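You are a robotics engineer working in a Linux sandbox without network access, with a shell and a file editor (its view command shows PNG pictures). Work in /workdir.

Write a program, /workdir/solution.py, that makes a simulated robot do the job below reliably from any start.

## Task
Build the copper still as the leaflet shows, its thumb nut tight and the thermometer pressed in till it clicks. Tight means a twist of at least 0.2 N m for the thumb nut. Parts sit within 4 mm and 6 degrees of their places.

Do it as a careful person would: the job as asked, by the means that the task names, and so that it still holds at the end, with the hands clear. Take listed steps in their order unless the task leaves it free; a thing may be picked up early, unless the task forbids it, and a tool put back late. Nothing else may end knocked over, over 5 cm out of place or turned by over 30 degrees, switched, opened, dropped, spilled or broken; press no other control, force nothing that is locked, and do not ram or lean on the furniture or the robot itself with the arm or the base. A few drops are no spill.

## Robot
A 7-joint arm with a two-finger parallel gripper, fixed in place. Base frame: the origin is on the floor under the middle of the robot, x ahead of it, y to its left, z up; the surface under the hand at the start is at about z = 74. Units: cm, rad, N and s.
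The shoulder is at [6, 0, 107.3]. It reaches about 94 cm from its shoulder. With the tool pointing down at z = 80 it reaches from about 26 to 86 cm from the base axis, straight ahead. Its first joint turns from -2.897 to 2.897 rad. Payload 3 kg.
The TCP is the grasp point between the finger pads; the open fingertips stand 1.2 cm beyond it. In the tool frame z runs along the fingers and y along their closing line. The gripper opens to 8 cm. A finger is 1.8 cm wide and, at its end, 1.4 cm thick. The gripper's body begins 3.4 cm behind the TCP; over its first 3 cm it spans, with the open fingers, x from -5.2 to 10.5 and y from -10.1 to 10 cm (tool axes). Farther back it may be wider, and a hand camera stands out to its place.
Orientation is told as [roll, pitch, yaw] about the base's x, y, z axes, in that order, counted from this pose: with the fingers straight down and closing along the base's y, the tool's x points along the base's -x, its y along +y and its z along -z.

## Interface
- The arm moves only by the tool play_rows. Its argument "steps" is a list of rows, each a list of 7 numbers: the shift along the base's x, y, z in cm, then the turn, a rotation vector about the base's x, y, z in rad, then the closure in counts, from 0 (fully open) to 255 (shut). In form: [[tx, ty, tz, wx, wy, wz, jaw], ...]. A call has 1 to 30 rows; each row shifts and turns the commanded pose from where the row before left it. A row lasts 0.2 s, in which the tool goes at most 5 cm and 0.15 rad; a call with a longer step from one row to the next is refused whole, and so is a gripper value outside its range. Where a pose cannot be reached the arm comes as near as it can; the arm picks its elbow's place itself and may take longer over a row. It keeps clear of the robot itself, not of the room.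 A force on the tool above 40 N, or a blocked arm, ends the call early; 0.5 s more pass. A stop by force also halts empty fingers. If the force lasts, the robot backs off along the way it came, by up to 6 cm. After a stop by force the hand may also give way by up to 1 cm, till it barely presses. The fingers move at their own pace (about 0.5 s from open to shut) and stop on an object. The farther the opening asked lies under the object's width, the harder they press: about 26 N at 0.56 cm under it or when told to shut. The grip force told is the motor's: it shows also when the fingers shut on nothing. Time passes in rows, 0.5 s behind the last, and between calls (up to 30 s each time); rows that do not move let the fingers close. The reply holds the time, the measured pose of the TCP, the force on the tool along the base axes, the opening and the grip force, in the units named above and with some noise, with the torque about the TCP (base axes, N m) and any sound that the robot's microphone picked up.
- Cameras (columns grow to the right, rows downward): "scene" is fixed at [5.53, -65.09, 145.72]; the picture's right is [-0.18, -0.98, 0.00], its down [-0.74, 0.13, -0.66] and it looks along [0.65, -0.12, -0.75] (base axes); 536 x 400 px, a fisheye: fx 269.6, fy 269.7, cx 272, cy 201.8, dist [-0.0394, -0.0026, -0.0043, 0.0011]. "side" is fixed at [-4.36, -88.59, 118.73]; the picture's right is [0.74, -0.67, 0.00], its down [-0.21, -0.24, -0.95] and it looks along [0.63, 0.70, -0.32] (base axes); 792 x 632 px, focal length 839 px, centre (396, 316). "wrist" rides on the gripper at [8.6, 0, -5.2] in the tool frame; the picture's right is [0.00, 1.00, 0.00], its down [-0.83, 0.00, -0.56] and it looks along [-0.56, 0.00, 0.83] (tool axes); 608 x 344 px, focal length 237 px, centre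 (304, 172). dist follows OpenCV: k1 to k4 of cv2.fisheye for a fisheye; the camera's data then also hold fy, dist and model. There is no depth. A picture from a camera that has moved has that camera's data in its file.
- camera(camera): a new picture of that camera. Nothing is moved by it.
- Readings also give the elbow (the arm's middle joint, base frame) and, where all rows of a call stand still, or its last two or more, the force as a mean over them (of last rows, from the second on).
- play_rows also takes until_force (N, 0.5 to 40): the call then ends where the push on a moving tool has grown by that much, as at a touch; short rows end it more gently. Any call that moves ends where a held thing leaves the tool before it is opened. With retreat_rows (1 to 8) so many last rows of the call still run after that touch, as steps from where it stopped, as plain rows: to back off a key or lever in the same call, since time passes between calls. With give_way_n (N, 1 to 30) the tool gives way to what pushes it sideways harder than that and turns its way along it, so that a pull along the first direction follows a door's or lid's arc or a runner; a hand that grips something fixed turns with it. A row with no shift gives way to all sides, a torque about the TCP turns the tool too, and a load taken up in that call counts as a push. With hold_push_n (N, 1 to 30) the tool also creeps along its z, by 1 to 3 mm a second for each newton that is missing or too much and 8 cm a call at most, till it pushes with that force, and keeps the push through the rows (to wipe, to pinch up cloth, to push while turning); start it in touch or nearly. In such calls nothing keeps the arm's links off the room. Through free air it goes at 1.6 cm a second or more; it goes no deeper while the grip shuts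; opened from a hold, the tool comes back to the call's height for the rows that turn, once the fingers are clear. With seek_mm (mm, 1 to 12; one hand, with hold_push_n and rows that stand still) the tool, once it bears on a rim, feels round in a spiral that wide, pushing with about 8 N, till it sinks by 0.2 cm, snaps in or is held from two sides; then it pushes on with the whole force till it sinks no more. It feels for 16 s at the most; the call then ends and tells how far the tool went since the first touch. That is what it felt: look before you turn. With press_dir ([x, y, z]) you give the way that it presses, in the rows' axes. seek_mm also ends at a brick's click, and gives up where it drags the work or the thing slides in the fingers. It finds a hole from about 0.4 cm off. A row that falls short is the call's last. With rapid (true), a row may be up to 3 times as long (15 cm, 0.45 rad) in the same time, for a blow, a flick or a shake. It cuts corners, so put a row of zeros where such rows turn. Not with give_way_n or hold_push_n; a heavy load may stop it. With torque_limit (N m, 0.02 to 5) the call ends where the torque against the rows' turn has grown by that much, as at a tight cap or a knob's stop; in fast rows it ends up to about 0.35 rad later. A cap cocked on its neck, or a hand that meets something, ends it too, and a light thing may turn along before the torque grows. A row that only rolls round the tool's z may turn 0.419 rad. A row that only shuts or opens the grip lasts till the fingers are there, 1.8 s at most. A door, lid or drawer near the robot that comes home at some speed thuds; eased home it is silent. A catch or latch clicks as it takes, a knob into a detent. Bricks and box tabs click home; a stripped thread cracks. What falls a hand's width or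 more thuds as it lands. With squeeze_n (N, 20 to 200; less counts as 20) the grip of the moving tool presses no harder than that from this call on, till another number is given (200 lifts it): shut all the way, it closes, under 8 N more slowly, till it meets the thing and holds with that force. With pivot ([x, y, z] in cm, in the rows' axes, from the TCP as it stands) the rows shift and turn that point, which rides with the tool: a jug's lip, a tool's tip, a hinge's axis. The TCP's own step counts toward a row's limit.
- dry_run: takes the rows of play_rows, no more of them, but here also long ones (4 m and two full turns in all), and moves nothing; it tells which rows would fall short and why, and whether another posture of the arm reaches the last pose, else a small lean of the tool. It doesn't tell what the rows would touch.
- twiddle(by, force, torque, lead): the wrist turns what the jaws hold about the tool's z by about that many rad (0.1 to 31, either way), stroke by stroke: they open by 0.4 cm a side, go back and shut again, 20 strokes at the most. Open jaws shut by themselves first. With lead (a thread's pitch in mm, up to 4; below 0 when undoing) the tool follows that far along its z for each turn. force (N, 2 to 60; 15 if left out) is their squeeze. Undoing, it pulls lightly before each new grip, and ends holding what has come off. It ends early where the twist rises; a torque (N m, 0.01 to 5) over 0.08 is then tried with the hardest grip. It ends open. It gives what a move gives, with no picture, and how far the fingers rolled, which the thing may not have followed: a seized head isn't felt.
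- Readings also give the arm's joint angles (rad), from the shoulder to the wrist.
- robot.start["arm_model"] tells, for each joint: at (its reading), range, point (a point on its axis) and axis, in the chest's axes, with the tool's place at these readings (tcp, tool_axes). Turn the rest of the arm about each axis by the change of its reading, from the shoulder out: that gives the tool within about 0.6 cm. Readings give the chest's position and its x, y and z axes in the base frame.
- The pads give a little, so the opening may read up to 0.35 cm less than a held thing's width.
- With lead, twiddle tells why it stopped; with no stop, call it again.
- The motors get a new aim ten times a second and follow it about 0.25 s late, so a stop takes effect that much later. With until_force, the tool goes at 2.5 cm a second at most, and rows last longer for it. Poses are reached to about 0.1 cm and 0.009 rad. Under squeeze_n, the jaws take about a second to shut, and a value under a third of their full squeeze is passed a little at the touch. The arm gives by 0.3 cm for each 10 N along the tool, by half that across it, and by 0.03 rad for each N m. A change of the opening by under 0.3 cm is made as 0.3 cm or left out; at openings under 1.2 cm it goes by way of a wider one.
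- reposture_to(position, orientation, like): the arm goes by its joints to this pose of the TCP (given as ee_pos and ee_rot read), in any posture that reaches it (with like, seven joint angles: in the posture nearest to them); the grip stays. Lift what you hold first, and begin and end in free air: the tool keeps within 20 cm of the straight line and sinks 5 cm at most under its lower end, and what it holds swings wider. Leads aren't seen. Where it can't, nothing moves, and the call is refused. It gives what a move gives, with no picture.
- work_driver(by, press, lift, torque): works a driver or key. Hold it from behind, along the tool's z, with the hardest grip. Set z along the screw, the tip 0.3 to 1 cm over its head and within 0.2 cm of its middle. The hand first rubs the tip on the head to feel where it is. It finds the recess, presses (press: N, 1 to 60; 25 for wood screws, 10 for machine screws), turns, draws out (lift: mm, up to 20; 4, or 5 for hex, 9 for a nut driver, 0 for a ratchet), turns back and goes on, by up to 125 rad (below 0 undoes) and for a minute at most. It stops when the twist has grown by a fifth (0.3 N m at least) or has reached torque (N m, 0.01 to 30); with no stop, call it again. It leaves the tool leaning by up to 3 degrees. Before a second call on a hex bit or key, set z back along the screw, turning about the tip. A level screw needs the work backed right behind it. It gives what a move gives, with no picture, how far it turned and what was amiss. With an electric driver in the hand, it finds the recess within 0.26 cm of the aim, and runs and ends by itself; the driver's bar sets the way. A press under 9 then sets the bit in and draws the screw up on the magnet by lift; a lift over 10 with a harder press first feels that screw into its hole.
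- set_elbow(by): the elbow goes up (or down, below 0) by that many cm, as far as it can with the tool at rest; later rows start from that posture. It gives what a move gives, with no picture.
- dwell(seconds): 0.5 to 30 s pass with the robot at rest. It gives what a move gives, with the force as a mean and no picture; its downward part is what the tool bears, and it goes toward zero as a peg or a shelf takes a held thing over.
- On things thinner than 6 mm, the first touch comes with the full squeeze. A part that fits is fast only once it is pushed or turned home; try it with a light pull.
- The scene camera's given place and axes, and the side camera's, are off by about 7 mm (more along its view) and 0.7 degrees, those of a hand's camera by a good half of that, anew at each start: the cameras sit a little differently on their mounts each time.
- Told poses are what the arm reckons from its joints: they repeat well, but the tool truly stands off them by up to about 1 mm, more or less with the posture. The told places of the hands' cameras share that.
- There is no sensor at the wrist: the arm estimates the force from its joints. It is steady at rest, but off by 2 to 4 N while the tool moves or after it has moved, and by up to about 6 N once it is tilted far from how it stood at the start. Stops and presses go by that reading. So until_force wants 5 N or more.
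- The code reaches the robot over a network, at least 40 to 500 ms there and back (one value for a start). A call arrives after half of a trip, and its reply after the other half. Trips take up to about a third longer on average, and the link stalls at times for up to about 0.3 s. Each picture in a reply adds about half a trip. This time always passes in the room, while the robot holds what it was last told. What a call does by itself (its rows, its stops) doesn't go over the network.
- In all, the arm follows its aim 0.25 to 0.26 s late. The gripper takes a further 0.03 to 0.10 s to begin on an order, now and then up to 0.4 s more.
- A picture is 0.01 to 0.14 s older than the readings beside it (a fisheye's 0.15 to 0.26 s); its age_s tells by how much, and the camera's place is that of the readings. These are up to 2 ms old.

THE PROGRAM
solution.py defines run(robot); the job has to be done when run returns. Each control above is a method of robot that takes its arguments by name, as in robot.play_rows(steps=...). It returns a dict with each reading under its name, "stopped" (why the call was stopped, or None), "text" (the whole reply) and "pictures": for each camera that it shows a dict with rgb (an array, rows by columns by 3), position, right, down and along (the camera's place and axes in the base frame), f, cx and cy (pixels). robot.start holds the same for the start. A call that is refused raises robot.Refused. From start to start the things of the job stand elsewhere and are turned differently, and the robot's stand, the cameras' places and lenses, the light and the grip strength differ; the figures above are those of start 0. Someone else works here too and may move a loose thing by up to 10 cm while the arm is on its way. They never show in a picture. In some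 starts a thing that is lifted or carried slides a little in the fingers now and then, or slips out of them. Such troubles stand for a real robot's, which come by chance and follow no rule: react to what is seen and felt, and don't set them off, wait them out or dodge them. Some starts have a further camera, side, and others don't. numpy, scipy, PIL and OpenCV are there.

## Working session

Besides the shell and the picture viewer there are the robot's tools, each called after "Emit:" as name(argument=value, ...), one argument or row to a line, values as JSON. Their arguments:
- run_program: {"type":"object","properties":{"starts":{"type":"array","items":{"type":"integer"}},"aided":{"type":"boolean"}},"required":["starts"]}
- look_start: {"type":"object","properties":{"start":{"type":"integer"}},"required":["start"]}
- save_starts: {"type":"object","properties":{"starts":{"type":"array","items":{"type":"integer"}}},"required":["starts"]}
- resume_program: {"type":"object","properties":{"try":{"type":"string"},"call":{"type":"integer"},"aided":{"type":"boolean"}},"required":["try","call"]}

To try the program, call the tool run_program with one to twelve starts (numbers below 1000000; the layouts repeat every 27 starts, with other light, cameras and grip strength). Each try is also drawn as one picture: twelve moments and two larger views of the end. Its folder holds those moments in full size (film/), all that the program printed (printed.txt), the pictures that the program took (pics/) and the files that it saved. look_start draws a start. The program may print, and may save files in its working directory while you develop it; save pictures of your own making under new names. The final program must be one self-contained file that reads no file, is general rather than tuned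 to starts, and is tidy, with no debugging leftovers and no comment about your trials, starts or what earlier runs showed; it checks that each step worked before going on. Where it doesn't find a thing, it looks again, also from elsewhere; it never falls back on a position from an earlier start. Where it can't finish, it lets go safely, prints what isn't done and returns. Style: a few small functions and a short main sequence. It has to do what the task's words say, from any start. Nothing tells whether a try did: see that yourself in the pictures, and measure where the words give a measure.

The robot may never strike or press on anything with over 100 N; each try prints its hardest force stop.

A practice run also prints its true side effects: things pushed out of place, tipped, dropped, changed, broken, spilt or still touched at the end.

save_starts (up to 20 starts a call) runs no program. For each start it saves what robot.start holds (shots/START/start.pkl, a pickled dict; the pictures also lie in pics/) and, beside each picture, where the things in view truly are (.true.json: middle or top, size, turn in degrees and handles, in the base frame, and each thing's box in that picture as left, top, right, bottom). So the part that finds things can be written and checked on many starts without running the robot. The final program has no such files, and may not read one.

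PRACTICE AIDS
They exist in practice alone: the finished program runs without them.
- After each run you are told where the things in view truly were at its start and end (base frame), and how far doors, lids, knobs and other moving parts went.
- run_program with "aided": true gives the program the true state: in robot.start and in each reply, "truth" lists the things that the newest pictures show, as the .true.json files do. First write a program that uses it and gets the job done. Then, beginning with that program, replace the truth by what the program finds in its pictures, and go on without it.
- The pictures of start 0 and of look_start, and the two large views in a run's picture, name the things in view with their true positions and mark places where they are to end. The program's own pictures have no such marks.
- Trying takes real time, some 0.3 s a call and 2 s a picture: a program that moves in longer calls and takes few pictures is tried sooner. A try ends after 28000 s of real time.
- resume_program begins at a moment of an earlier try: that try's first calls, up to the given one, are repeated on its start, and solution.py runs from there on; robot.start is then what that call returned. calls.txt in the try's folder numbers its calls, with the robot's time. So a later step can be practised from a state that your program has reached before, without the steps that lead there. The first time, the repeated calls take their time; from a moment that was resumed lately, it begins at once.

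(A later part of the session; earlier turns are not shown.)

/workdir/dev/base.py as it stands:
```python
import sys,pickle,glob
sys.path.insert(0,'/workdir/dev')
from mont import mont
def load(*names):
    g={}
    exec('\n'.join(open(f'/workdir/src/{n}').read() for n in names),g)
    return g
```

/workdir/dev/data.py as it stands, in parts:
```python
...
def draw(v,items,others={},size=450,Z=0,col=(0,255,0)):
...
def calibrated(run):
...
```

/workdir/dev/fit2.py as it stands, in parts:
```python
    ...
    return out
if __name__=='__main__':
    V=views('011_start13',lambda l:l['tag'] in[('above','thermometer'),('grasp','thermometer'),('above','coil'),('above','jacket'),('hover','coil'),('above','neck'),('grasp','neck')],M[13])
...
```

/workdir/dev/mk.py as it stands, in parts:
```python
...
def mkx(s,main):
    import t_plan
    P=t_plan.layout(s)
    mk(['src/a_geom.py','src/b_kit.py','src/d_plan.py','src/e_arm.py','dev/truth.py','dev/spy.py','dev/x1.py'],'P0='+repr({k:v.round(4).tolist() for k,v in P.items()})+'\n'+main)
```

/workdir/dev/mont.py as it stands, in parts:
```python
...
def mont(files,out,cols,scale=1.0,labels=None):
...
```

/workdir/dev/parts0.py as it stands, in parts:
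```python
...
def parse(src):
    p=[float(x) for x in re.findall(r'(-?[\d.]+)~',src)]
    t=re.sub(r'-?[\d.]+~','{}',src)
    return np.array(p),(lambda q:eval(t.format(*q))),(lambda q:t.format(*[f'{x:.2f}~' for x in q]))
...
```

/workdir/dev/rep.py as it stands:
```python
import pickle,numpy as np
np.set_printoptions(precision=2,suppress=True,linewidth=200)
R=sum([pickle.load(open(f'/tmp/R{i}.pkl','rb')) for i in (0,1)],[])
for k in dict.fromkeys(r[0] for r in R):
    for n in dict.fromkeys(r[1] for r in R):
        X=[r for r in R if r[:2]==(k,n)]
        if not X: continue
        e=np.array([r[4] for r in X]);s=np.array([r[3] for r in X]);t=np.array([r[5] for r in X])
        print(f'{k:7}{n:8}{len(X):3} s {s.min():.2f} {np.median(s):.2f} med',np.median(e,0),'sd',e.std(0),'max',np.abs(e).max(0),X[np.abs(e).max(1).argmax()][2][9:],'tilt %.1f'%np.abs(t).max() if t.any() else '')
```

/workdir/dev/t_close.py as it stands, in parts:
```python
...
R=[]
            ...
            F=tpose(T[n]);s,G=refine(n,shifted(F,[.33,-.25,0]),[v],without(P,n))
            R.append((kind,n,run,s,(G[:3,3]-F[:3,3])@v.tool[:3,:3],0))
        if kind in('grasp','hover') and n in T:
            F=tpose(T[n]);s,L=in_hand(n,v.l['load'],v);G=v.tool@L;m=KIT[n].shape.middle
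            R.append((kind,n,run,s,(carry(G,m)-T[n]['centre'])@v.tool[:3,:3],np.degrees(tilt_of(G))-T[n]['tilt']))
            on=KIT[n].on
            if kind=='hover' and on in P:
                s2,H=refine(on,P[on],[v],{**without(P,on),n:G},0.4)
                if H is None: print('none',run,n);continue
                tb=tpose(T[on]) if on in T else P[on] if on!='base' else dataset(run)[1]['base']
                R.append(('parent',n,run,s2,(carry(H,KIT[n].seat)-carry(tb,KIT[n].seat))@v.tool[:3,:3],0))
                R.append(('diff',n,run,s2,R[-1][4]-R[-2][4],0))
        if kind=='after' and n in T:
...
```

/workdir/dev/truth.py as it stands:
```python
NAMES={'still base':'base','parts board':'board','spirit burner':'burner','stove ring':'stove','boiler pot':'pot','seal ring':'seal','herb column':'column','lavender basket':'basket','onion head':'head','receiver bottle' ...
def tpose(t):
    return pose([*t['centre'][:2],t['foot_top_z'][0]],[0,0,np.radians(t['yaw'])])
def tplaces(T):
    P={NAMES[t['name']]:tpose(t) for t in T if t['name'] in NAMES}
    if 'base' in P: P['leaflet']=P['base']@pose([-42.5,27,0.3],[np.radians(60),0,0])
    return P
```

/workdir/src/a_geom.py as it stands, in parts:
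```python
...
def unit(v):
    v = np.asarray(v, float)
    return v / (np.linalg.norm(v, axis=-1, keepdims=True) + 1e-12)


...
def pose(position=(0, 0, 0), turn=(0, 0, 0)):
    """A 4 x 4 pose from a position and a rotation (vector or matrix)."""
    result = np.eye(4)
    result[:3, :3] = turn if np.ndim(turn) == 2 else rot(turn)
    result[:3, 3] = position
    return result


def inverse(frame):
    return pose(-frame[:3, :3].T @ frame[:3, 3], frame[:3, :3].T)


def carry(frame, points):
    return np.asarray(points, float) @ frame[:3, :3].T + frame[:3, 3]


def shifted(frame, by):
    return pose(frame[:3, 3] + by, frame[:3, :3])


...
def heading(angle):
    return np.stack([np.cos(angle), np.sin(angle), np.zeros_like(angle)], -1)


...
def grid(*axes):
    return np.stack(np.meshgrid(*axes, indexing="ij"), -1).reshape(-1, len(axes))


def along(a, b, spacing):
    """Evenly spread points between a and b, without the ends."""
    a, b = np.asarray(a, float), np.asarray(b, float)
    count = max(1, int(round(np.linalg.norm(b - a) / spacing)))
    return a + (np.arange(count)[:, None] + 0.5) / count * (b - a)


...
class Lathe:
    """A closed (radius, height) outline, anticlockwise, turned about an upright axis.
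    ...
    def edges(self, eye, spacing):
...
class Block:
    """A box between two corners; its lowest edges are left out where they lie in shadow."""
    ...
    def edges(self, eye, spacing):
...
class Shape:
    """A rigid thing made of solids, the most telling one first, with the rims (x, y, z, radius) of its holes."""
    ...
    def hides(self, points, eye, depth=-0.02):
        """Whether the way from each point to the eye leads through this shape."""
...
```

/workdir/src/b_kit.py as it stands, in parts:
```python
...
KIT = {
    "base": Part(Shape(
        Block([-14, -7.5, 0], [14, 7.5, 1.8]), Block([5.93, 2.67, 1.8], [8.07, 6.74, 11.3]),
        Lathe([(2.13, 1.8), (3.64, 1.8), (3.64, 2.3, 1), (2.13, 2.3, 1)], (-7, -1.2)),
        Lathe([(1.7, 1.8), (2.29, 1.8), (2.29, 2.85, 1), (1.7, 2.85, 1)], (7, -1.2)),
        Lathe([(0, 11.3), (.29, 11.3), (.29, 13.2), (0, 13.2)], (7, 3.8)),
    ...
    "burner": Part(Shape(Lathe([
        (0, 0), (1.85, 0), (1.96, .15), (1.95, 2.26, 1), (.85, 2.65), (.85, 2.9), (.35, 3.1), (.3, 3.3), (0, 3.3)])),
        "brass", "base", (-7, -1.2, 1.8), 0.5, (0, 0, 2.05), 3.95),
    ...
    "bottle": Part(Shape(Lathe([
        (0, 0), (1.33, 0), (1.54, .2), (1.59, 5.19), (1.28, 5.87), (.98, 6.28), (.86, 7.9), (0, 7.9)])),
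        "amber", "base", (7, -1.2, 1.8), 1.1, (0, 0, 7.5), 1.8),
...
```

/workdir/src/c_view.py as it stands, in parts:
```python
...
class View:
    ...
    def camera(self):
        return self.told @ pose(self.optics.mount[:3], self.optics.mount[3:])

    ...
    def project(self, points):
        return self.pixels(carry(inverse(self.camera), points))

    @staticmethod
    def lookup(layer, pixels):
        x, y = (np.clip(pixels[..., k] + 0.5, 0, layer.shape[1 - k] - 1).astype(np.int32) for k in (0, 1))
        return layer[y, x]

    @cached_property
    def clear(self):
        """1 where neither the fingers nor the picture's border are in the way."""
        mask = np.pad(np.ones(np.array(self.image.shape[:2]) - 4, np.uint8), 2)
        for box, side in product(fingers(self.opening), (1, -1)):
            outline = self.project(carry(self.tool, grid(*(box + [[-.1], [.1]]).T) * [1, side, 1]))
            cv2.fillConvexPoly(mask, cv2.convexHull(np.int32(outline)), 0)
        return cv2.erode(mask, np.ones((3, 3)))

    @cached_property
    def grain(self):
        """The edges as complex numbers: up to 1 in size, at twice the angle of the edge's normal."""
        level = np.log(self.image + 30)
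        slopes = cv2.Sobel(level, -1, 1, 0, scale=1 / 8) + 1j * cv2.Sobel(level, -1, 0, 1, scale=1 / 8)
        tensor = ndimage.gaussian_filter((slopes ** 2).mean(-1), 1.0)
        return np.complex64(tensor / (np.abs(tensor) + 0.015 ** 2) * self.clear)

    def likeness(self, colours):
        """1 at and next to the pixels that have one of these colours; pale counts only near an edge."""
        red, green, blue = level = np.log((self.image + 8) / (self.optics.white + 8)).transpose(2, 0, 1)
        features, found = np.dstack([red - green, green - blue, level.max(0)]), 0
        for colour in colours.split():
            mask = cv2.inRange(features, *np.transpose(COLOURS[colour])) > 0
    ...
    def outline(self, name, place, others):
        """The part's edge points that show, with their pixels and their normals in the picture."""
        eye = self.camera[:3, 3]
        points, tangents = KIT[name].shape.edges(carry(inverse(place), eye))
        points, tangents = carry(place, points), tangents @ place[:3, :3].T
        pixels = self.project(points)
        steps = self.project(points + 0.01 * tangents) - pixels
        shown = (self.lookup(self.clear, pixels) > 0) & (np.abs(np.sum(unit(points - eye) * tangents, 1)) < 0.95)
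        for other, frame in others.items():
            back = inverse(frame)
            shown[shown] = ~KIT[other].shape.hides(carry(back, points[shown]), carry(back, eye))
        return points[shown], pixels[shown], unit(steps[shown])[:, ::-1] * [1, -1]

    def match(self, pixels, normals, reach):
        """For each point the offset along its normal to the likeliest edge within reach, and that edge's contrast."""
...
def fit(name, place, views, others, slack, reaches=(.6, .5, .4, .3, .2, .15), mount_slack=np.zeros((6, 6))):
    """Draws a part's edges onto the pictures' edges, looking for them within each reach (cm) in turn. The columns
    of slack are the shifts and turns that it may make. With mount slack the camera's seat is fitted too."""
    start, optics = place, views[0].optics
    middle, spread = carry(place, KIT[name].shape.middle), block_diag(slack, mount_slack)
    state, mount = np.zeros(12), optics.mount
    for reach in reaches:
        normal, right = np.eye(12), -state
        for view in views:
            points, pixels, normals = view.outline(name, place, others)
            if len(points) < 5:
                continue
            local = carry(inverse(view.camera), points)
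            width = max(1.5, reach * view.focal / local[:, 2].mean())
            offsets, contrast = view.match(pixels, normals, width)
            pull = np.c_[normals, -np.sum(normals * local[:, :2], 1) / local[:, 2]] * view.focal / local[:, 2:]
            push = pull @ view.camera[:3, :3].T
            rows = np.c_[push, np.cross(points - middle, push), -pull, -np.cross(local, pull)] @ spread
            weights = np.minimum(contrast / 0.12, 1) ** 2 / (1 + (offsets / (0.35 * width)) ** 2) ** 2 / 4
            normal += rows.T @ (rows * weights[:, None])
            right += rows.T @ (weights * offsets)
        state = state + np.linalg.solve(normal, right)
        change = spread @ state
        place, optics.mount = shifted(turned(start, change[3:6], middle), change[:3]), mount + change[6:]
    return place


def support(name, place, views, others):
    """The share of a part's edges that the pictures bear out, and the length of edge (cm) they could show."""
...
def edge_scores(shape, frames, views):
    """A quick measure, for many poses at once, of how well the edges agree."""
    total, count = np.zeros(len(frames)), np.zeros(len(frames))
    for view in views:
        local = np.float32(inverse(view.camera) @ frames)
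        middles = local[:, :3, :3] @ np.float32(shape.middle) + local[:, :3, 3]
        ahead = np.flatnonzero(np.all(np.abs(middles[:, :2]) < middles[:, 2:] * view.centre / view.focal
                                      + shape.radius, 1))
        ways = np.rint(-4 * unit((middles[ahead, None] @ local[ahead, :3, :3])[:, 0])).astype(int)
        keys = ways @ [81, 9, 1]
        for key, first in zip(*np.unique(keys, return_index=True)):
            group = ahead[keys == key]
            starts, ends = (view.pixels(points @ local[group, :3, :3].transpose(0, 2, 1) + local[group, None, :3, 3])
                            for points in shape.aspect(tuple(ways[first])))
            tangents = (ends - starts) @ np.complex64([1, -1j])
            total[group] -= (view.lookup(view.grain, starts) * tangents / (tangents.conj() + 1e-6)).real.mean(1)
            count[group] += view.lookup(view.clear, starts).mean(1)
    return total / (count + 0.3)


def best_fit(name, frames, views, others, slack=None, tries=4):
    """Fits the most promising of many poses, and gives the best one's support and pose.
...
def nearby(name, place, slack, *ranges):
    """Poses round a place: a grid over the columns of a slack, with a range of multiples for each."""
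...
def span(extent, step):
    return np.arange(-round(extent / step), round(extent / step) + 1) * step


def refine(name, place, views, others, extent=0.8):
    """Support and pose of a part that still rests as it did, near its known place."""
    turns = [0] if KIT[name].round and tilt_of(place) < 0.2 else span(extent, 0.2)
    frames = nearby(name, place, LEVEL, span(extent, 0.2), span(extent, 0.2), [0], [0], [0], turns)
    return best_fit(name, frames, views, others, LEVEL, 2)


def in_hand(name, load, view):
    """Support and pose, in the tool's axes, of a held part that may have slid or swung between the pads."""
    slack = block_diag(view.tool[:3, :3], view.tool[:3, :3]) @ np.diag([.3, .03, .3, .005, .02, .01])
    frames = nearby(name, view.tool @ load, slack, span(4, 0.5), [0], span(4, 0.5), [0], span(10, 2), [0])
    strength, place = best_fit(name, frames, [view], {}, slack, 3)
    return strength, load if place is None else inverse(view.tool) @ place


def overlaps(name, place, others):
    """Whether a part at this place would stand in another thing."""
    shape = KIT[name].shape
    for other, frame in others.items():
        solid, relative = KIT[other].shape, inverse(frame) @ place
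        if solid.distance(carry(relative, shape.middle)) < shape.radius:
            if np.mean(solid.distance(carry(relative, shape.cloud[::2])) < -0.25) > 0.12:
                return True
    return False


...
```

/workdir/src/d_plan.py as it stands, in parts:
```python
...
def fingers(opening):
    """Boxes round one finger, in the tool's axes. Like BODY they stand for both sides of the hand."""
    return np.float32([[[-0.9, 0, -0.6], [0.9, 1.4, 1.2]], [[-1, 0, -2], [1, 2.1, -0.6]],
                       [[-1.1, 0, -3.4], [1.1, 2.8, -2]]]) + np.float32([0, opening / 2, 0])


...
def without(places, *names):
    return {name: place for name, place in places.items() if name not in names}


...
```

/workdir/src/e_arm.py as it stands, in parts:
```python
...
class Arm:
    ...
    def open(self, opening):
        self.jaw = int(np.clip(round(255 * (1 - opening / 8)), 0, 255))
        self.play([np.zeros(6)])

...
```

```bash
cd /workdir && python - <<'E'
s=open('src/b_kit.py').read()
a=s.index('        Block([-14, -7.5');b=s.index('    "board"')
s=s[:a]+'''        Block([-14, -7.5, 0], [14, 7.5, 1.72]), Block([5.93, 2.67, 1.7], [8.07, 6.74, 11.22]),
        Lathe([(2.13, 1.72), (3.64, 1.72), (3.64, 2.22, 1), (2.13, 2.22, 1)], (-7, -1.2)),
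        Lathe([(1.7, 1.72), (2.29, 1.72), (2.29, 2.77, 1), (1.7, 2.77, 1)], (7, -1.2)),
        Lathe([(0, 11.2), (.29, 11.2), (.29, 13.12), (0, 13.12)], (7, 3.8)),
        Lathe([(0, 11.2), (.23, 11.2), (.23, 12.32), (0, 12.32)], (7, 6)), spacing=0.3), "dark", round=False),
'''+s[b:]
open('src/b_kit.py','w').write(s)
s=open('src/c_view.py').read()
a=s.index('def in_hand(');b=s.index('def overlaps(')
s=s[:a]+'''def in_hand(name, load, view):
    """Support and pose, in the tool's axes, of a held part. A slide or a swing between the pads is believed only
    if it explains the picture clearly better."""
    axes, place = block_diag(view.tool[:3, :3], view.tool[:3, :3]), view.tool @ load
    slide, swing = axes * [.2, .05, .2, 0, 0, 0], axes * [.2, .05, .2, .01, .03, .02]
    still = fit(name, place, [view], {}, slide, (.3, .2, .15))
    shifts = span(6, 0.75)
    found = [(support(name, still, [view], {})[0], still),
             best_fit(name, nearby(name, place, slide, shifts, [0], shifts, [0], [0], [0]), [view], {}, slide, 3),
             best_fit(name, nearby(name, place, swing, shifts, [0], shifts, [0], span(16, 2), [0]), [view], {}, swing)]
    strength, place = found[np.argmax([entry[0] for entry in found] - np.array([0, 0.05, 0.15]))]
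    return strength, inverse(view.tool) @ place


'''+s[b:]
open('src/c_view.py','w').write(s)
s=open('dev/t_close.py').read()
s=s.replace("            on=KIT[n].on\n","            on=KIT[n].on\n            if kind=='grasp': g0=R[-1][4]\n            else: R.append(('slide',n,run,s,R[-1][4]-g0,0))\n").replace("R[-1][4]-R[-2][4]","R[-1][4]-R[-3][4]")
open('dev/t_close.py','w').write(s)
E
rm /tmp/cal_*; export OMP_NUM_THREADS=1 OPENBLAS_NUM_THREADS=1; (python dev/t_close.py 0 > /tmp/o0 2>&1 & python dev/t_close.py 1 > /tmp/o1 2>&1; wait; cat /tmp/o0 /tmp/o1); python dev/rep.py | grep -v "^after\|^parent"
```

```text
above  burner   12 s 0.76 0.80 med [-0.02  0.04  0.  ] sd [0.07 0.08 0.01] max [0.13 0.2  0.05] 8 
above  stove     8 s 0.84 0.86 med [-0.02  0.02 -0.  ] sd [0.07 0.1  0.  ] max [0.15 0.2  0.  ] 8 
above  pot       8 s 0.88 0.92 med [-0.   -0.02  0.  ] sd [0.05 0.07 0.01] max [0.11 0.12 0.03] 8 
above  seal      9 s 0.88 0.90 med [0.01 0.05 0.  ] sd [0.1  0.06 0.  ] max [0.18 0.13 0.  ] 12 
above  column    8 s 0.92 0.95 med [-0.07  0.01 -0.  ] sd [0.08 0.06 0.  ] max [0.19 0.12 0.  ] 8 
above  basket    9 s 0.79 0.87 med [-0.04 -0.04  0.  ] sd [0.08 0.08 0.01] max [0.15 0.11 0.02] 12 
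above  head      8 s 0.85 0.87 med [-0.06 -0.01 -0.  ] sd [0.08 0.08 0.  ] max [0.17 0.14 0.01] 4 
above  bottle    8 s 0.72 0.90 med [-0.06 -0.03  0.  ] sd [0.03 0.09 0.02] max [0.09 0.15 0.03] 8 
above  bracket   8 s 0.95 0.97 med [-0.01 -0.    0.  ] sd [0.08 0.07 0.01] max [0.17 0.13 0.02] 8 
grasp  burner   12 s 0.72 0.76 med [ 0.01  0.   -0.02] sd [0.24 0.07 0.11] max [0.86 0.14 0.37] 8 tilt 0.0
grasp  stove     8 s 0.78 0.83 med [ 0.02  0.02 -0.02] sd [0.06 0.07 0.02] max [0.1  0.12 0.03] 8 tilt 1.0
grasp  pot       8 s 0.87 0.90 med [-0.01 -0.    0.03] sd [0.05 0.06 0.03] max [0.11 0.11 0.08] 24 tilt 0.0
grasp  seal      8 s 0.78 0.89 med [-0.03 -0.09  0.05] sd [0.16 0.05 0.09] max [0.3  0.14 0.26] 8 tilt 1.0
grasp  column    8 s 0.88 0.95 med [-0.02  0.01 -0.06] sd [0.06 0.05 0.01] max [0.13 0.09 0.09] 12 tilt 1.0
grasp  basket    8 s 0.81 0.87 med [-0.06 -0.03  0.03] sd [0.08 0.06 0.06] max [0.21 0.11 0.16] 7 tilt 1.0
grasp  head      8 s 0.82 0.88 med [-0.02 -0.01 -0.05] sd [0.07 0.04 0.03] max [0.12 0.11 0.08] 12 tilt 0.0
grasp  bottle    8 s 0.72 0.89 med [-0.04  0.    0.04] sd [0.4  0.06 0.17] max [1.25 0.13 0.44] 4 tilt 19.9
grasp  bracket   8 s 0.47 0.90 med [ 0.01  0.03 -0.02] sd [0.05 0.1  0.03] max [0.09 0.21 0.09] 16 tilt 1.0
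hover  burner    8 s 0.68 0.73 med [-0.02 -0.04 -0.04] sd [0.13 0.05 0.1 ] max [0.36 0.09 0.17] 24 tilt 0.5
hover  stove     8 s 0.77 0.80 med [-0.01  0.01 -0.04] sd [0.06 0.06 0.04] max [0.12 0.11 0.1 ] 12 tilt 0.8
hover  pot       8 s 0.87 0.89 med [-0.02  0.02 -0.  ] sd [0.06 0.09 0.03] max [0.09 0.14 0.05] 8 tilt 0.3
hover  seal      8 s 0.75 0.86 med [-0.04 -0.08  0.07] sd [0.19 0.07 0.09] max [0.47 0.17 0.25] 8 tilt 0.8
hover  column    8 s 0.89 0.91 med [-0.01  0.04 -0.06] sd [0.05 0.08 0.03] max [0.09 0.14 0.1 ] 8 tilt 0.6
hover  basket    8 s 0.81 0.85 med [-0.06  0.01  0.05] sd [0.1  0.06 0.06] max [0.26 0.12 0.15] 8 tilt 0.8
hover  head      8 s 0.81 0.82 med [ 0.01 -0.03 -0.04] sd [0.05 0.08 0.03] max [0.09 0.14 0.09] 8 tilt 0.5
hover  bottle    8 s 0.76 0.82 med [-0.04  0.02  0.01] sd [0.06 0.06 0.07] max [0.1  0.14 0.18] 2 tilt 0.8
hover  bracket   8 s 0.58 0.89 med [-0.02  0.01 -0.03] sd [0.08 0.1  0.25] max [0.16 0.22 0.77] 16 tilt 9.7
slide  burner    8 s 0.68 0.73 med [ 0.02 -0.   -0.04] sd [0.3  0.04 0.15] max [0.8  0.11 0.37] 8 
slide  stove     8 s 0.77 0.80 med [-0.02 -0.01 -0.03] sd [0.04 0.04 0.04] max [0.1  0.08 0.08] 16 
slide  pot       8 s 0.87 0.89 med [ 0.   -0.01 -0.03] sd [0.04 0.04 0.03] max [0.09 0.05 0.08] 16 
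slide  seal      8 s 0.75 0.86 med [-0.07  0.01  0.03] sd [0.07 0.06 0.02] max [0.17 0.11 0.04] 8 
slide  column    8 s 0.89 0.91 med [-0.01  0.01  0.01] sd [0.03 0.04 0.02] max [0.04 0.07 0.04] 16 
slide  basket    8 s 0.81 0.85 med [-0.    0.01 -0.02] sd [0.07 0.04 0.08] max [0.14 0.1  0.14] 8 
slide  head      8 s 0.81 0.82 med [ 0.02 -0.   -0.01] sd [0.06 0.06 0.04] max [0.14 0.14 0.08] 8 
slide  bottle    8 s 0.76 0.82 med [-0.01  0.02 -0.02] sd [0.44 0.08 0.17] max [1.32 0.14 0.43] 4 
slide  bracket   8 s 0.58 0.89 med [-0.02 -0.   -0.02] sd [0.11 0.04 0.26] max [0.18 0.08 0.76] 16 
diff   burner    8 s 0.77 0.86 med [-0.04 -0.    0.04] sd [0.13 0.06 0.09] max [0.22 0.13 0.17] 4 
diff   stove     8 s 0.81 0.83 med [-0.01 -0.06  0.04] sd [0.07 0.05 0.04] max [0.15 0.09 0.1 ] 8 
diff   pot       8 s 0.68 0.76 med [-0.01  0.   -0.  ] sd [0.19 0.05 0.03] max [0.46 0.09 0.05] 16 
diff   seal      8 s 0.85 0.88 med [ 0.04  0.1  -0.07] sd [0.14 0.08 0.09] max [0.31 0.22 0.25] 8 
diff   column    8 s 0.83 0.86 med [ 0.01 -0.02  0.06] sd [0.03 0.03 0.03] max [0.05 0.08 0.1 ] 4 
diff   basket    8 s 0.83 0.87 med [ 0.02 -0.01 -0.05] sd [0.06 0.06 0.06] max [0.12 0.1  0.15] 8 
diff   head      8 s 0.79 0.86 med [-0.08  0.02  0.05] sd [0.04 0.03 0.03] max [0.1  0.06 0.09] 16 
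diff   bottle    8 s 0.76 0.83 med [ 0.01  0.03 -0.  ] sd [0.05 0.06 0.08] max [0.1  0.1  0.19] 2 
diff   bracket   8 s 0.74 0.83 med [0.   0.03 0.02] sd [0.09 0.15 0.25] max [0.18 0.32 0.78] 16 
```

```bash
cd /workdir && cat > dev/t_out.py <<'E'
from data import *
ims=[];lab=[]
for s,kind,n in [(8,'grasp','burner'),(24,'hover','burner'),(4,'grasp','bottle'),(16,'hover','bracket'),(8,'hover','seal'),(8,'hover','basket'),(16,'parent','pot'),(12,'parent','pot')]:
    V,P,O,B=calibrated(f'014_start{s}')
    v=[v for v in V if v.tag==('hover' if kind=='parent' else kind,n)][0];T=v.l['truth']
    st,L=in_hand(n,v.l['load'],v);G=v.tool@L
    if kind=='parent':
        on=KIT[n].on;o={'base':B,n:G};st,H=refine(on,B@pose(KIT[on].seat),[v],o,.4);ims.append(draw(v,{on:H},o))
    else: ims.append(draw(v,{n:G}))
    lab.append(f'{s} {kind} {n} {st:.2f} {support(n,v.tool@v.l["load"],[v],{})[0]:.2f}')
mont(ims,'dev/v/m.png',4,1,lab)
E
export OMP_NUM_THREADS=1 OPENBLAS_NUM_THREADS=1; python dev/t_out.py
```

```text
(no output)
```

View /workdir/dev/v/m.png

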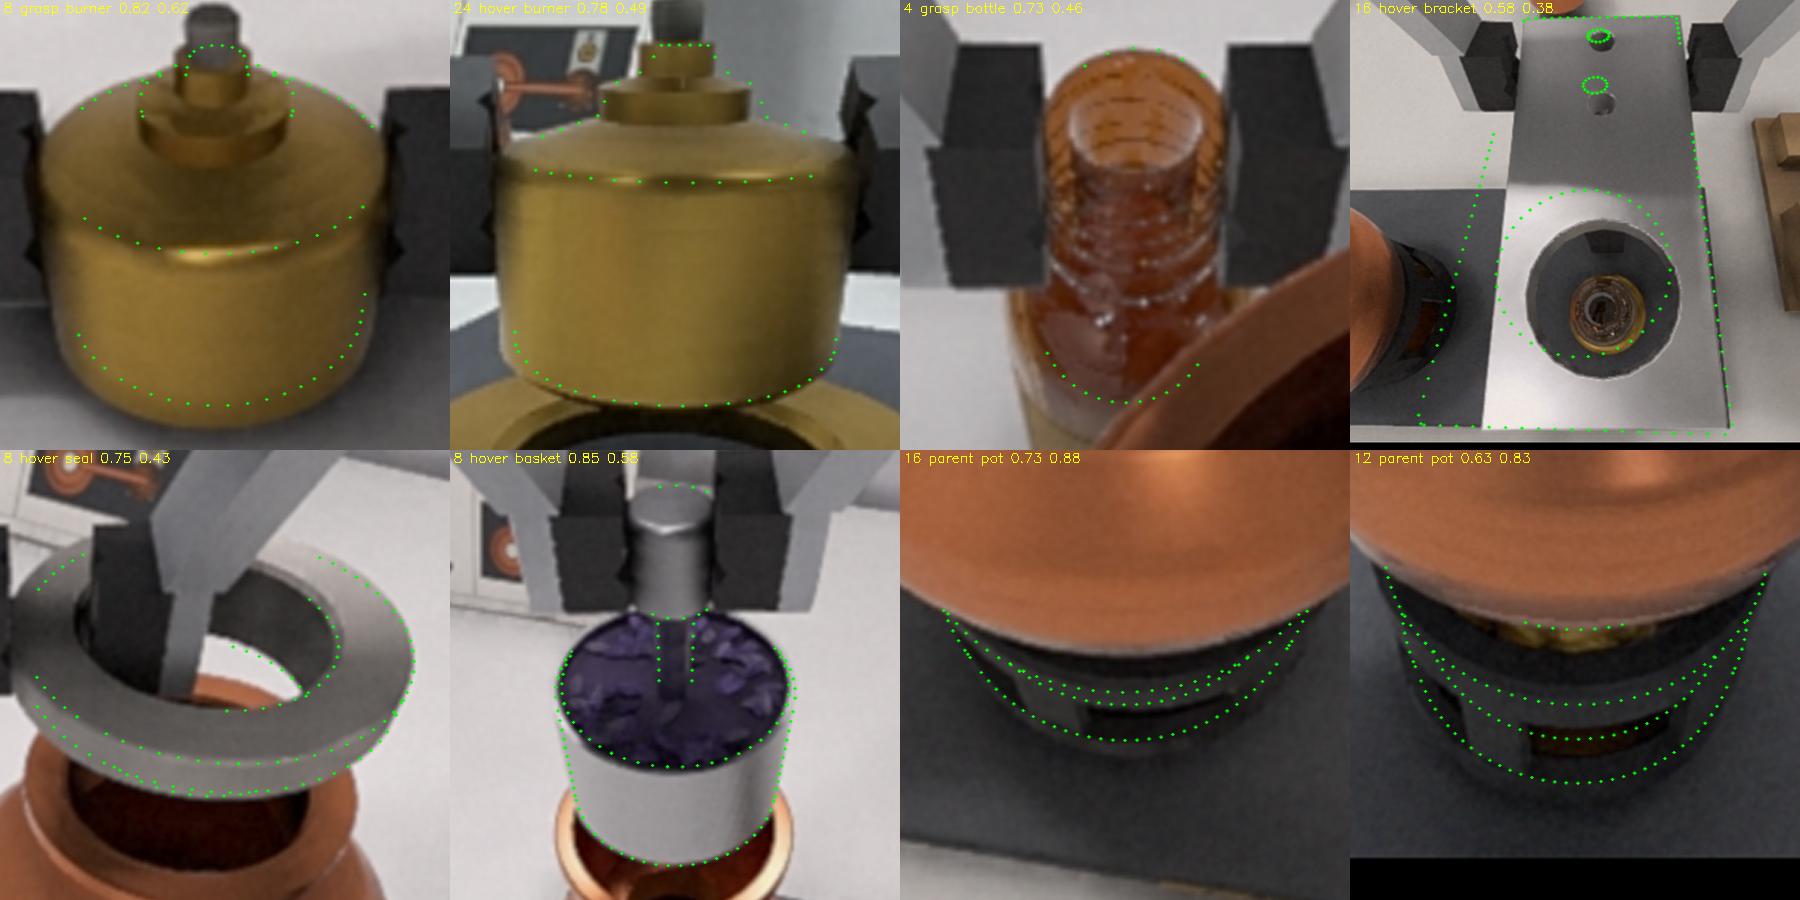

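```bash
cd /workdir && python - <<'E'
s=open('src/c_view.py').read()
a=s.index('    @cached_property\n    def clear(');b=s.index('    @cached_property\n    def grain(')
s=s[:a]+'''    @cached_property
    def hand(self):
        boxes = fingers(self.opening + 0.3) + np.float32([[-.15, 0, 0], [.15, .15, .2]])
        return Shape(*(Block(*np.sort(box * [1, side, 1], 0)) for box in boxes for side in (1, -1)))

    @cached_property
    def clear(self):
        """1 where neither the fingers nor the picture's border are in the way."""
        mask = np.pad(np.ones(np.array(self.image.shape[:2]) - 4, np.uint8), 2)
        for block in self.hand.solids:
            corners = self.project(carry(self.tool, grid(*block.bounds.T)))
            cv2.fillConvexPoly(mask, cv2.convexHull(np.int32(corners)), 0)
        return cv2.erode(mask, np.ones((3, 3)))

'''+s[b:]
s=s.replace("(np.abs(tensor) + 0.015 ** 2) * self.clear)","(np.abs(tensor) + 0.015 ** 2))")
s=s.replace('''        shown = (self.lookup(self.clear, pixels) > 0) & (np.abs(np.sum(unit(points - eye) * tangents, 1)) < 0.95)
        for other, frame in others.items():
            back = inverse(frame)
            shown[shown] = ~KIT[other].shape.hides(carry(back, points[shown]), carry(back, eye))
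''','''        shown = np.all(np.abs(pixels - self.centre) < self.centre - 3, 1)
        shown &= np.abs(np.sum(unit(points - eye) * tangents, 1)) < 0.95
        for shape, frame in [(self.hand, self.tool), *((KIT[other].shape, frame) for other, frame in others.items())]:
            back = inverse(frame)
            shown[shown] = ~shape.hides(carry(back, points[shown]), carry(back, eye))
''')
s=s.replace('''            weights = np.minimum(contrast / 0.12, 1) ** 2 / (1 + (offsets / (0.35 * width)) ** 2) ** 2 / 4
''','''            weights = np.minimum(contrast / 0.12, 1) ** 2 / (1 + (offsets / (0.35 * width)) ** 2) ** 2
            weights *= 0.08 / np.maximum(0.5, 0.05 * view.focal / local[:, 2]) ** 2
''')
s=s.replace('''        local = np.float32(inverse(view.camera) @ frames)
''','''        local, grain = np.float32(inverse(view.camera) @ frames), view.grain * view.clear
''').replace("view.lookup(view.grain, starts)","view.lookup(grain, starts)")
a=s.index('def in_hand(');b=s.index('def overlaps(')
s=s[:a]+'''def in_hand(name, load, view, others):
    """Support and pose, in the tool's axes, of a held part. A slide or a swing between the pads is believed only
    if it explains the picture clearly better."""
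    axes, place = block_diag(view.tool[:3, :3], view.tool[:3, :3]), view.tool @ load
    slide, swing = axes * [.1, .05, .1, 0, 0, 0], axes * [.1, .05, .1, .01, .02, .02]
    still, shifts = fit(name, place, [view], others, slide, (.3, .2, .15)), span(12, 1.5)
    found = [(support(name, still, [view], others)[0], still)]
    for slack, turns in ((slide, [0]), (swing, span(16, 2))):
        found.append(best_fit(name, nearby(name, place, slack, shifts, [0], shifts, [0], turns, [0]),
                              [view], others, slack))
    strength, place = found[np.argmax([entry[0] for entry in found] - np.array([0, 0.08, 0.2]))]
    return strength, inverse(view.tool) @ place


'''+s[b:]
open('src/c_view.py','w').write(s)
s=open('dev/t_close.py').read()
s=s.replace("in_hand(n,v.l['load'],v)","in_hand(n,v.l['load'],v,without(P,n))")
open('dev/t_close.py','w').write(s)
E
cat > dev/sfit2.py <<'E'
from data import *
import re
from scipy.spatial import cKDTree
def parse(src):
    p=[float(x) for x in re.findall(r'(-?[\d.]+)~',src)]
    t=re.sub(r'-?[\d.]+~','{}',src)
    return np.array(p),(lambda q:eval(t.format(*q))),(lambda q:t.format(*[f'{x:.2f}' for x in q]))
def raw(shape,eye,sp):
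    found=[e for s in shape.solids for e in s.edges(eye,sp)]
    for *c,r in shape.rims:
        a=along([0],[2*np.pi],min(0.4,sp/r))[:,0]; found.append((c+r*heading(a),heading(a+np.pi/2)))
    return [np.vstack(c) for c in zip(*found)]
def sfit(name,src,obs,sig=0.15,reaches=(.3,.25,.2,.15,.12,.1),psig=(.07,.07,.03)):
    """obs: list of [view,F,others]"""
    p0,mk,fmt=parse(src);p=p0.copy();n=len(p);D=np.zeros((len(obs),3));psig=np.array(psig)
    for reach in reaches:
        S=KIT[name].shape=mk(p);h=0.02;Sp=[mk(p+h*np.eye(n)[i]) for i in range(n)]
        N=n+3*len(obs);H=np.zeros((N,N));b=np.zeros(N)
        for gi,(v,F0,oth) in enumerate(obs):
            F=shifted(F0,D[gi]);W,px,nr=v.outline(name,F,oth)
            if len(W)<5: continue
            P=carry(inverse(F),W);k=v.focal/np.linalg.norm(W.mean(0)-v.camera[:3,3]);wd=max(1.5,reach*k)
            off,st=v.match(px,nr,wd);J=np.zeros((len(P),N));eye=carry(inverse(F),v.camera[:3,3])
            Q0,T0=raw(S,eye,0.03);k0=cKDTree(Q0).query(P)[1];D0=Q0[k0]-P;D0-=T0[k0]*np.sum(D0*T0[k0],1)[:,None]
            for i in range(n):
                Q,T=raw(Sp[i],eye,0.03);dd,kk=cKDTree(Q).query(P)
                E=Q[kk]-P;E-=T[kk]*np.sum(E*T[kk],1)[:,None]
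                J[:,i]=np.sum((v.project(carry(F,P+E-D0))-px)*nr,1)/h*(dd<0.06)
            for i in range(3): J[:,n+3*gi+i]=np.sum((v.project(W+1e-2*np.eye(3)[i])-px)*nr,1)/1e-2
            w=np.minimum(st/0.12,1)**2/(1+(off/(0.35*wd))**2)**2*0.1/max(.5,.04*k)**2
            H+=J.T@(J*w[:,None]);b+=J.T@(w*off)
        x=np.r_[p-p0,D.ravel()];sg=np.r_[np.full(n,sig),np.tile(psig,len(obs))]
        dx=np.linalg.solve(H+np.diag(1/sg**2),b-x/sg**2);p=p+dx[:n];D+=dx[n:].reshape(-1,3)
    KIT[name].shape=mk(p)
    for o,d in zip(obs,D): o[1]=shifted(o[1],d)
    print(name,fmt(p),'support %.2f'%np.mean([support(name,F,[v],o)[0] for v,F,o in obs]),flush=True)
def gather(name,runs,kinds=('above','grasp','hover','after')):
    obs=[]
    for run in runs:
        V,P,O,B=calibrated(run);P['base']=B
        for v in V:
            T=v.l['truth'];Pn=tplaces(T.values());Pn.pop('leaflet',0);Pn.pop('base',0);P.update(Pn)
            if v.tag[1]==name and v.tag[0] in kinds and name in T and T[name]['tilt']<1.5: obs.append([v,tpose(T[name]),without(P,name)])
    return obs
if __name__=='__main__':
    ims=[]
    for name,src in {
     'burner':"Shape(Lathe([(0,0),(1.85~,0),(1.96~,.15),(1.96~,2.2~,1),(.9~,2.55~),(.9~,2.85~,1),(.4,2.9),(.4~,3.3~),(.3,3.3),(.3~,3.75~),(0,3.75)]))",
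     'bottle':"Shape(Lathe([(0,0),(1.33~,0),(1.54~,.2),(1.59~,5.19~),(1.28~,5.87~),(.95~,6.28~),(.88~,7.85~),(.6~,7.9~,1),(.55,7),(0,7)]))"}.items():
        obs=gather(name,[f'014_start{s}' for s in (2,4,7,8,12,16,21,24)]);sfit(name,src,obs)
        ims+=[draw(v,{name:F},o) for v,F,o in obs[12:16]]
    mont(ims,'dev/v/m.png',4)
E
rm /tmp/cal_*; export OMP_NUM_THREADS=1 OPENBLAS_NUM_THREADS=1; python dev/sfit2.py
```

```text
burner Shape(Lathe([(0,0),(1.75,0),(1.95,.15),(1.98,2.27,1),(0.79,2.70),(0.85,2.83,1),(.4,2.9),(0.39,3.39),(.3,3.3),(0.27,3.75),(0,3.75)])) support 0.79
bottle Shape(Lathe([(0,0),(1.33,0),(1.54,.2),(1.59,5.16),(1.33,5.83),(0.99,6.20),(0.87,7.90),(0.63,7.91,1),(.55,7),(0,7)])) support 0.82
```

View /workdir/dev/v/m.png

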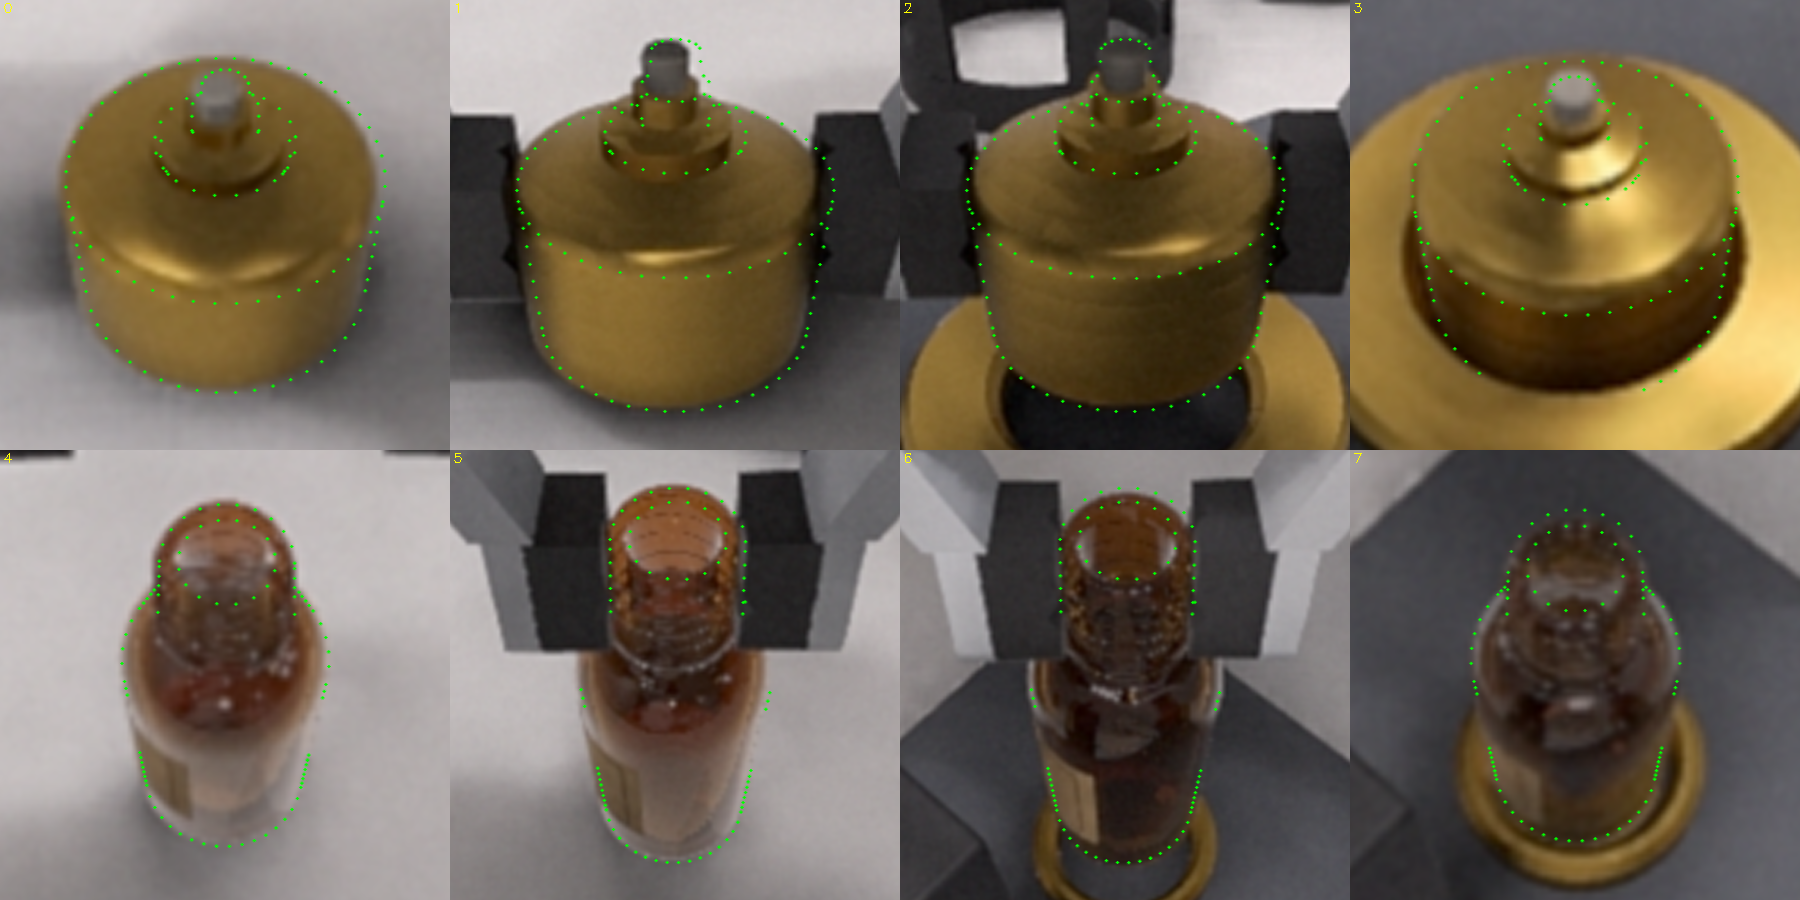

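```bash
cd /workdir && python - <<'E'
s=open('src/b_kit.py').read()
s=s.replace("""        (0, 0), (1.85, 0), (1.96, .15), (1.95, 2.26, 1), (.85, 2.65), (.85, 2.9), (.35, 3.1), (.3, 3.3), (0, 3.3)])),""","""        (0, 0), (1.8, 0), (1.96, .15), (1.96, 2.1), (1.8, 2.33), (.83, 2.62), (.83, 2.87, 1), (.39, 2.9), (.39, 3.35),
        (.28, 3.35), (.28, 3.72), (0, 3.72)])),""")
s=s.replace("(1.59, 5.19), (1.28, 5.87), (.98, 6.28), (.86, 7.9), (0, 7.9)]","(1.59, 5.16), (1.33, 5.83), (.98, 6.2), (.87, 7.9), (.63, 7.9, 1), (0, 7.6)]")
open('src/b_kit.py','w').write(s)
s=open('dev/t_close.py').read()
s=s.replace("(carry(G,m)-T[n]['centre'])","(G[:3,3]-F[:3,3])")
open('dev/t_close.py','w').write(s)
E
export OMP_NUM_THREADS=1 OPENBLAS_NUM_THREADS=1; (python dev/t_close.py 0 > /tmp/o0 2>&1 & python dev/t_close.py 1 > /tmp/o1 2>&1; wait; cat /tmp/o0 /tmp/o1); python dev/rep.py | grep  "^hover\|^slide\|^grasp"
```

```text
grasp  burner   12 s 0.56 0.83 med [-0.02  0.01 -0.05] sd [0.09 0.07 0.16] max [0.34 0.14 0.52] 24 tilt 0.0
grasp  stove     8 s 0.75 0.80 med [ 0.01  0.01 -0.02] sd [0.06 0.05 0.05] max [0.11 0.1  0.1 ] 21 tilt 1.0
grasp  pot       8 s 0.82 0.87 med [-0.01 -0.   -0.02] sd [0.04 0.05 0.02] max [0.08 0.1  0.05] 24 tilt 0.0
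grasp  seal      8 s 0.62 0.81 med [-0.02 -0.13  0.03] sd [0.18 0.07 0.15] max [0.43 0.21 0.43] 21 tilt 1.0
grasp  column    8 s 0.89 0.95 med [-0.02  0.   -0.05] sd [0.04 0.04 0.01] max [0.09 0.08 0.08] 12 tilt 1.0
grasp  basket    8 s 0.77 0.83 med [-0.03 -0.02 -0.  ] sd [0.04 0.05 0.02] max [0.08 0.1  0.04] 24 tilt 1.0
grasp  head      8 s 0.80 0.85 med [-0.04 -0.02 -0.04] sd [0.07 0.04 0.02] max [0.15 0.11 0.05] 21 tilt 0.0
grasp  bottle    8 s 0.70 0.85 med [-0.03  0.   -0.01] sd [0.02 0.05 0.01] max [0.04 0.13 0.02] 12 tilt 1.0
grasp  bracket   8 s 0.42 0.84 med [-0.01  0.06 -0.03] sd [0.04 0.11 0.06] max [0.07 0.28 0.17] 16 tilt 1.0
hover  burner    8 s 0.57 0.81 med [-0.04 -0.01 -0.08] sd [0.06 0.06 0.04] max [0.12 0.11 0.1 ] 24 tilt 0.5
hover  stove     8 s 0.64 0.78 med [-0.   -0.   -0.05] sd [0.07 0.05 0.06] max [0.13 0.11 0.2 ] 4 tilt 0.8
hover  pot       8 s 0.85 0.89 med [-0.02  0.02 -0.04] sd [0.04 0.06 0.03] max [0.07 0.09 0.06] 8 tilt 0.3
hover  seal      8 s 0.61 0.74 med [-0.05 -0.12  0.02] sd [0.2  0.07 0.16] max [0.48 0.2  0.42] 21 tilt 0.8
hover  column    8 s 0.90 0.92 med [-0.02  0.04 -0.05] sd [0.03 0.07 0.03] max [0.06 0.11 0.11] 21 tilt 0.6
hover  basket    8 s 0.78 0.82 med [-0.05  0.01 -0.01] sd [0.05 0.05 0.04] max [0.09 0.11 0.09] 24 tilt 0.8
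hover  head      8 s 0.75 0.83 med [-0.01 -0.05 -0.06] sd [0.04 0.07 0.06] max [0.08 0.12 0.22] 8 tilt 0.5
hover  bottle    8 s 0.67 0.81 med [-0.01  0.02 -0.01] sd [0.05 0.08 0.04] max [0.11 0.15 0.08] 4 tilt 0.8
hover  bracket   8 s 0.39 0.82 med [-0.04  0.06 -0.03] sd [0.02 0.11 0.07] max [0.08 0.32 0.2 ] 16 tilt 0.8
slide  burner    8 s 0.57 0.81 med [ 0.    0.02 -0.04] sd [0.09 0.04 0.16] max [0.22 0.09 0.52] 24 
slide  stove     8 s 0.64 0.78 med [-0.01  0.01 -0.04] sd [0.05 0.04 0.04] max [0.1  0.09 0.13] 21 
slide  pot       8 s 0.85 0.89 med [-0.01  0.01 -0.02] sd [0.03 0.03 0.03] max [0.08 0.04 0.04] 16 
slide  seal      8 s 0.61 0.74 med [-0.05  0.01 -0.01] sd [0.07 0.05 0.05] max [0.2  0.09 0.1 ] 8 
slide  column    8 s 0.90 0.92 med [-0.01  0.02  0.01] sd [0.02 0.03 0.03] max [0.03 0.06 0.05] 16 
slide  basket    8 s 0.78 0.82 med [-0.01  0.02 -0.01] sd [0.03 0.04 0.03] max [0.07 0.1  0.06] 8 
slide  head      8 s 0.75 0.83 med [ 0.02  0.   -0.01] sd [0.06 0.06 0.07] max [0.14 0.12 0.22] 8 
slide  bottle    8 s 0.67 0.81 med [0.02 0.02 0.  ] sd [0.05 0.08 0.05] max [0.12 0.17 0.1 ] 2 
slide  bracket   8 s 0.39 0.82 med [-0.03  0.   -0.03] sd [0.06 0.06 0.06] max [0.12 0.12 0.09] 24 
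```

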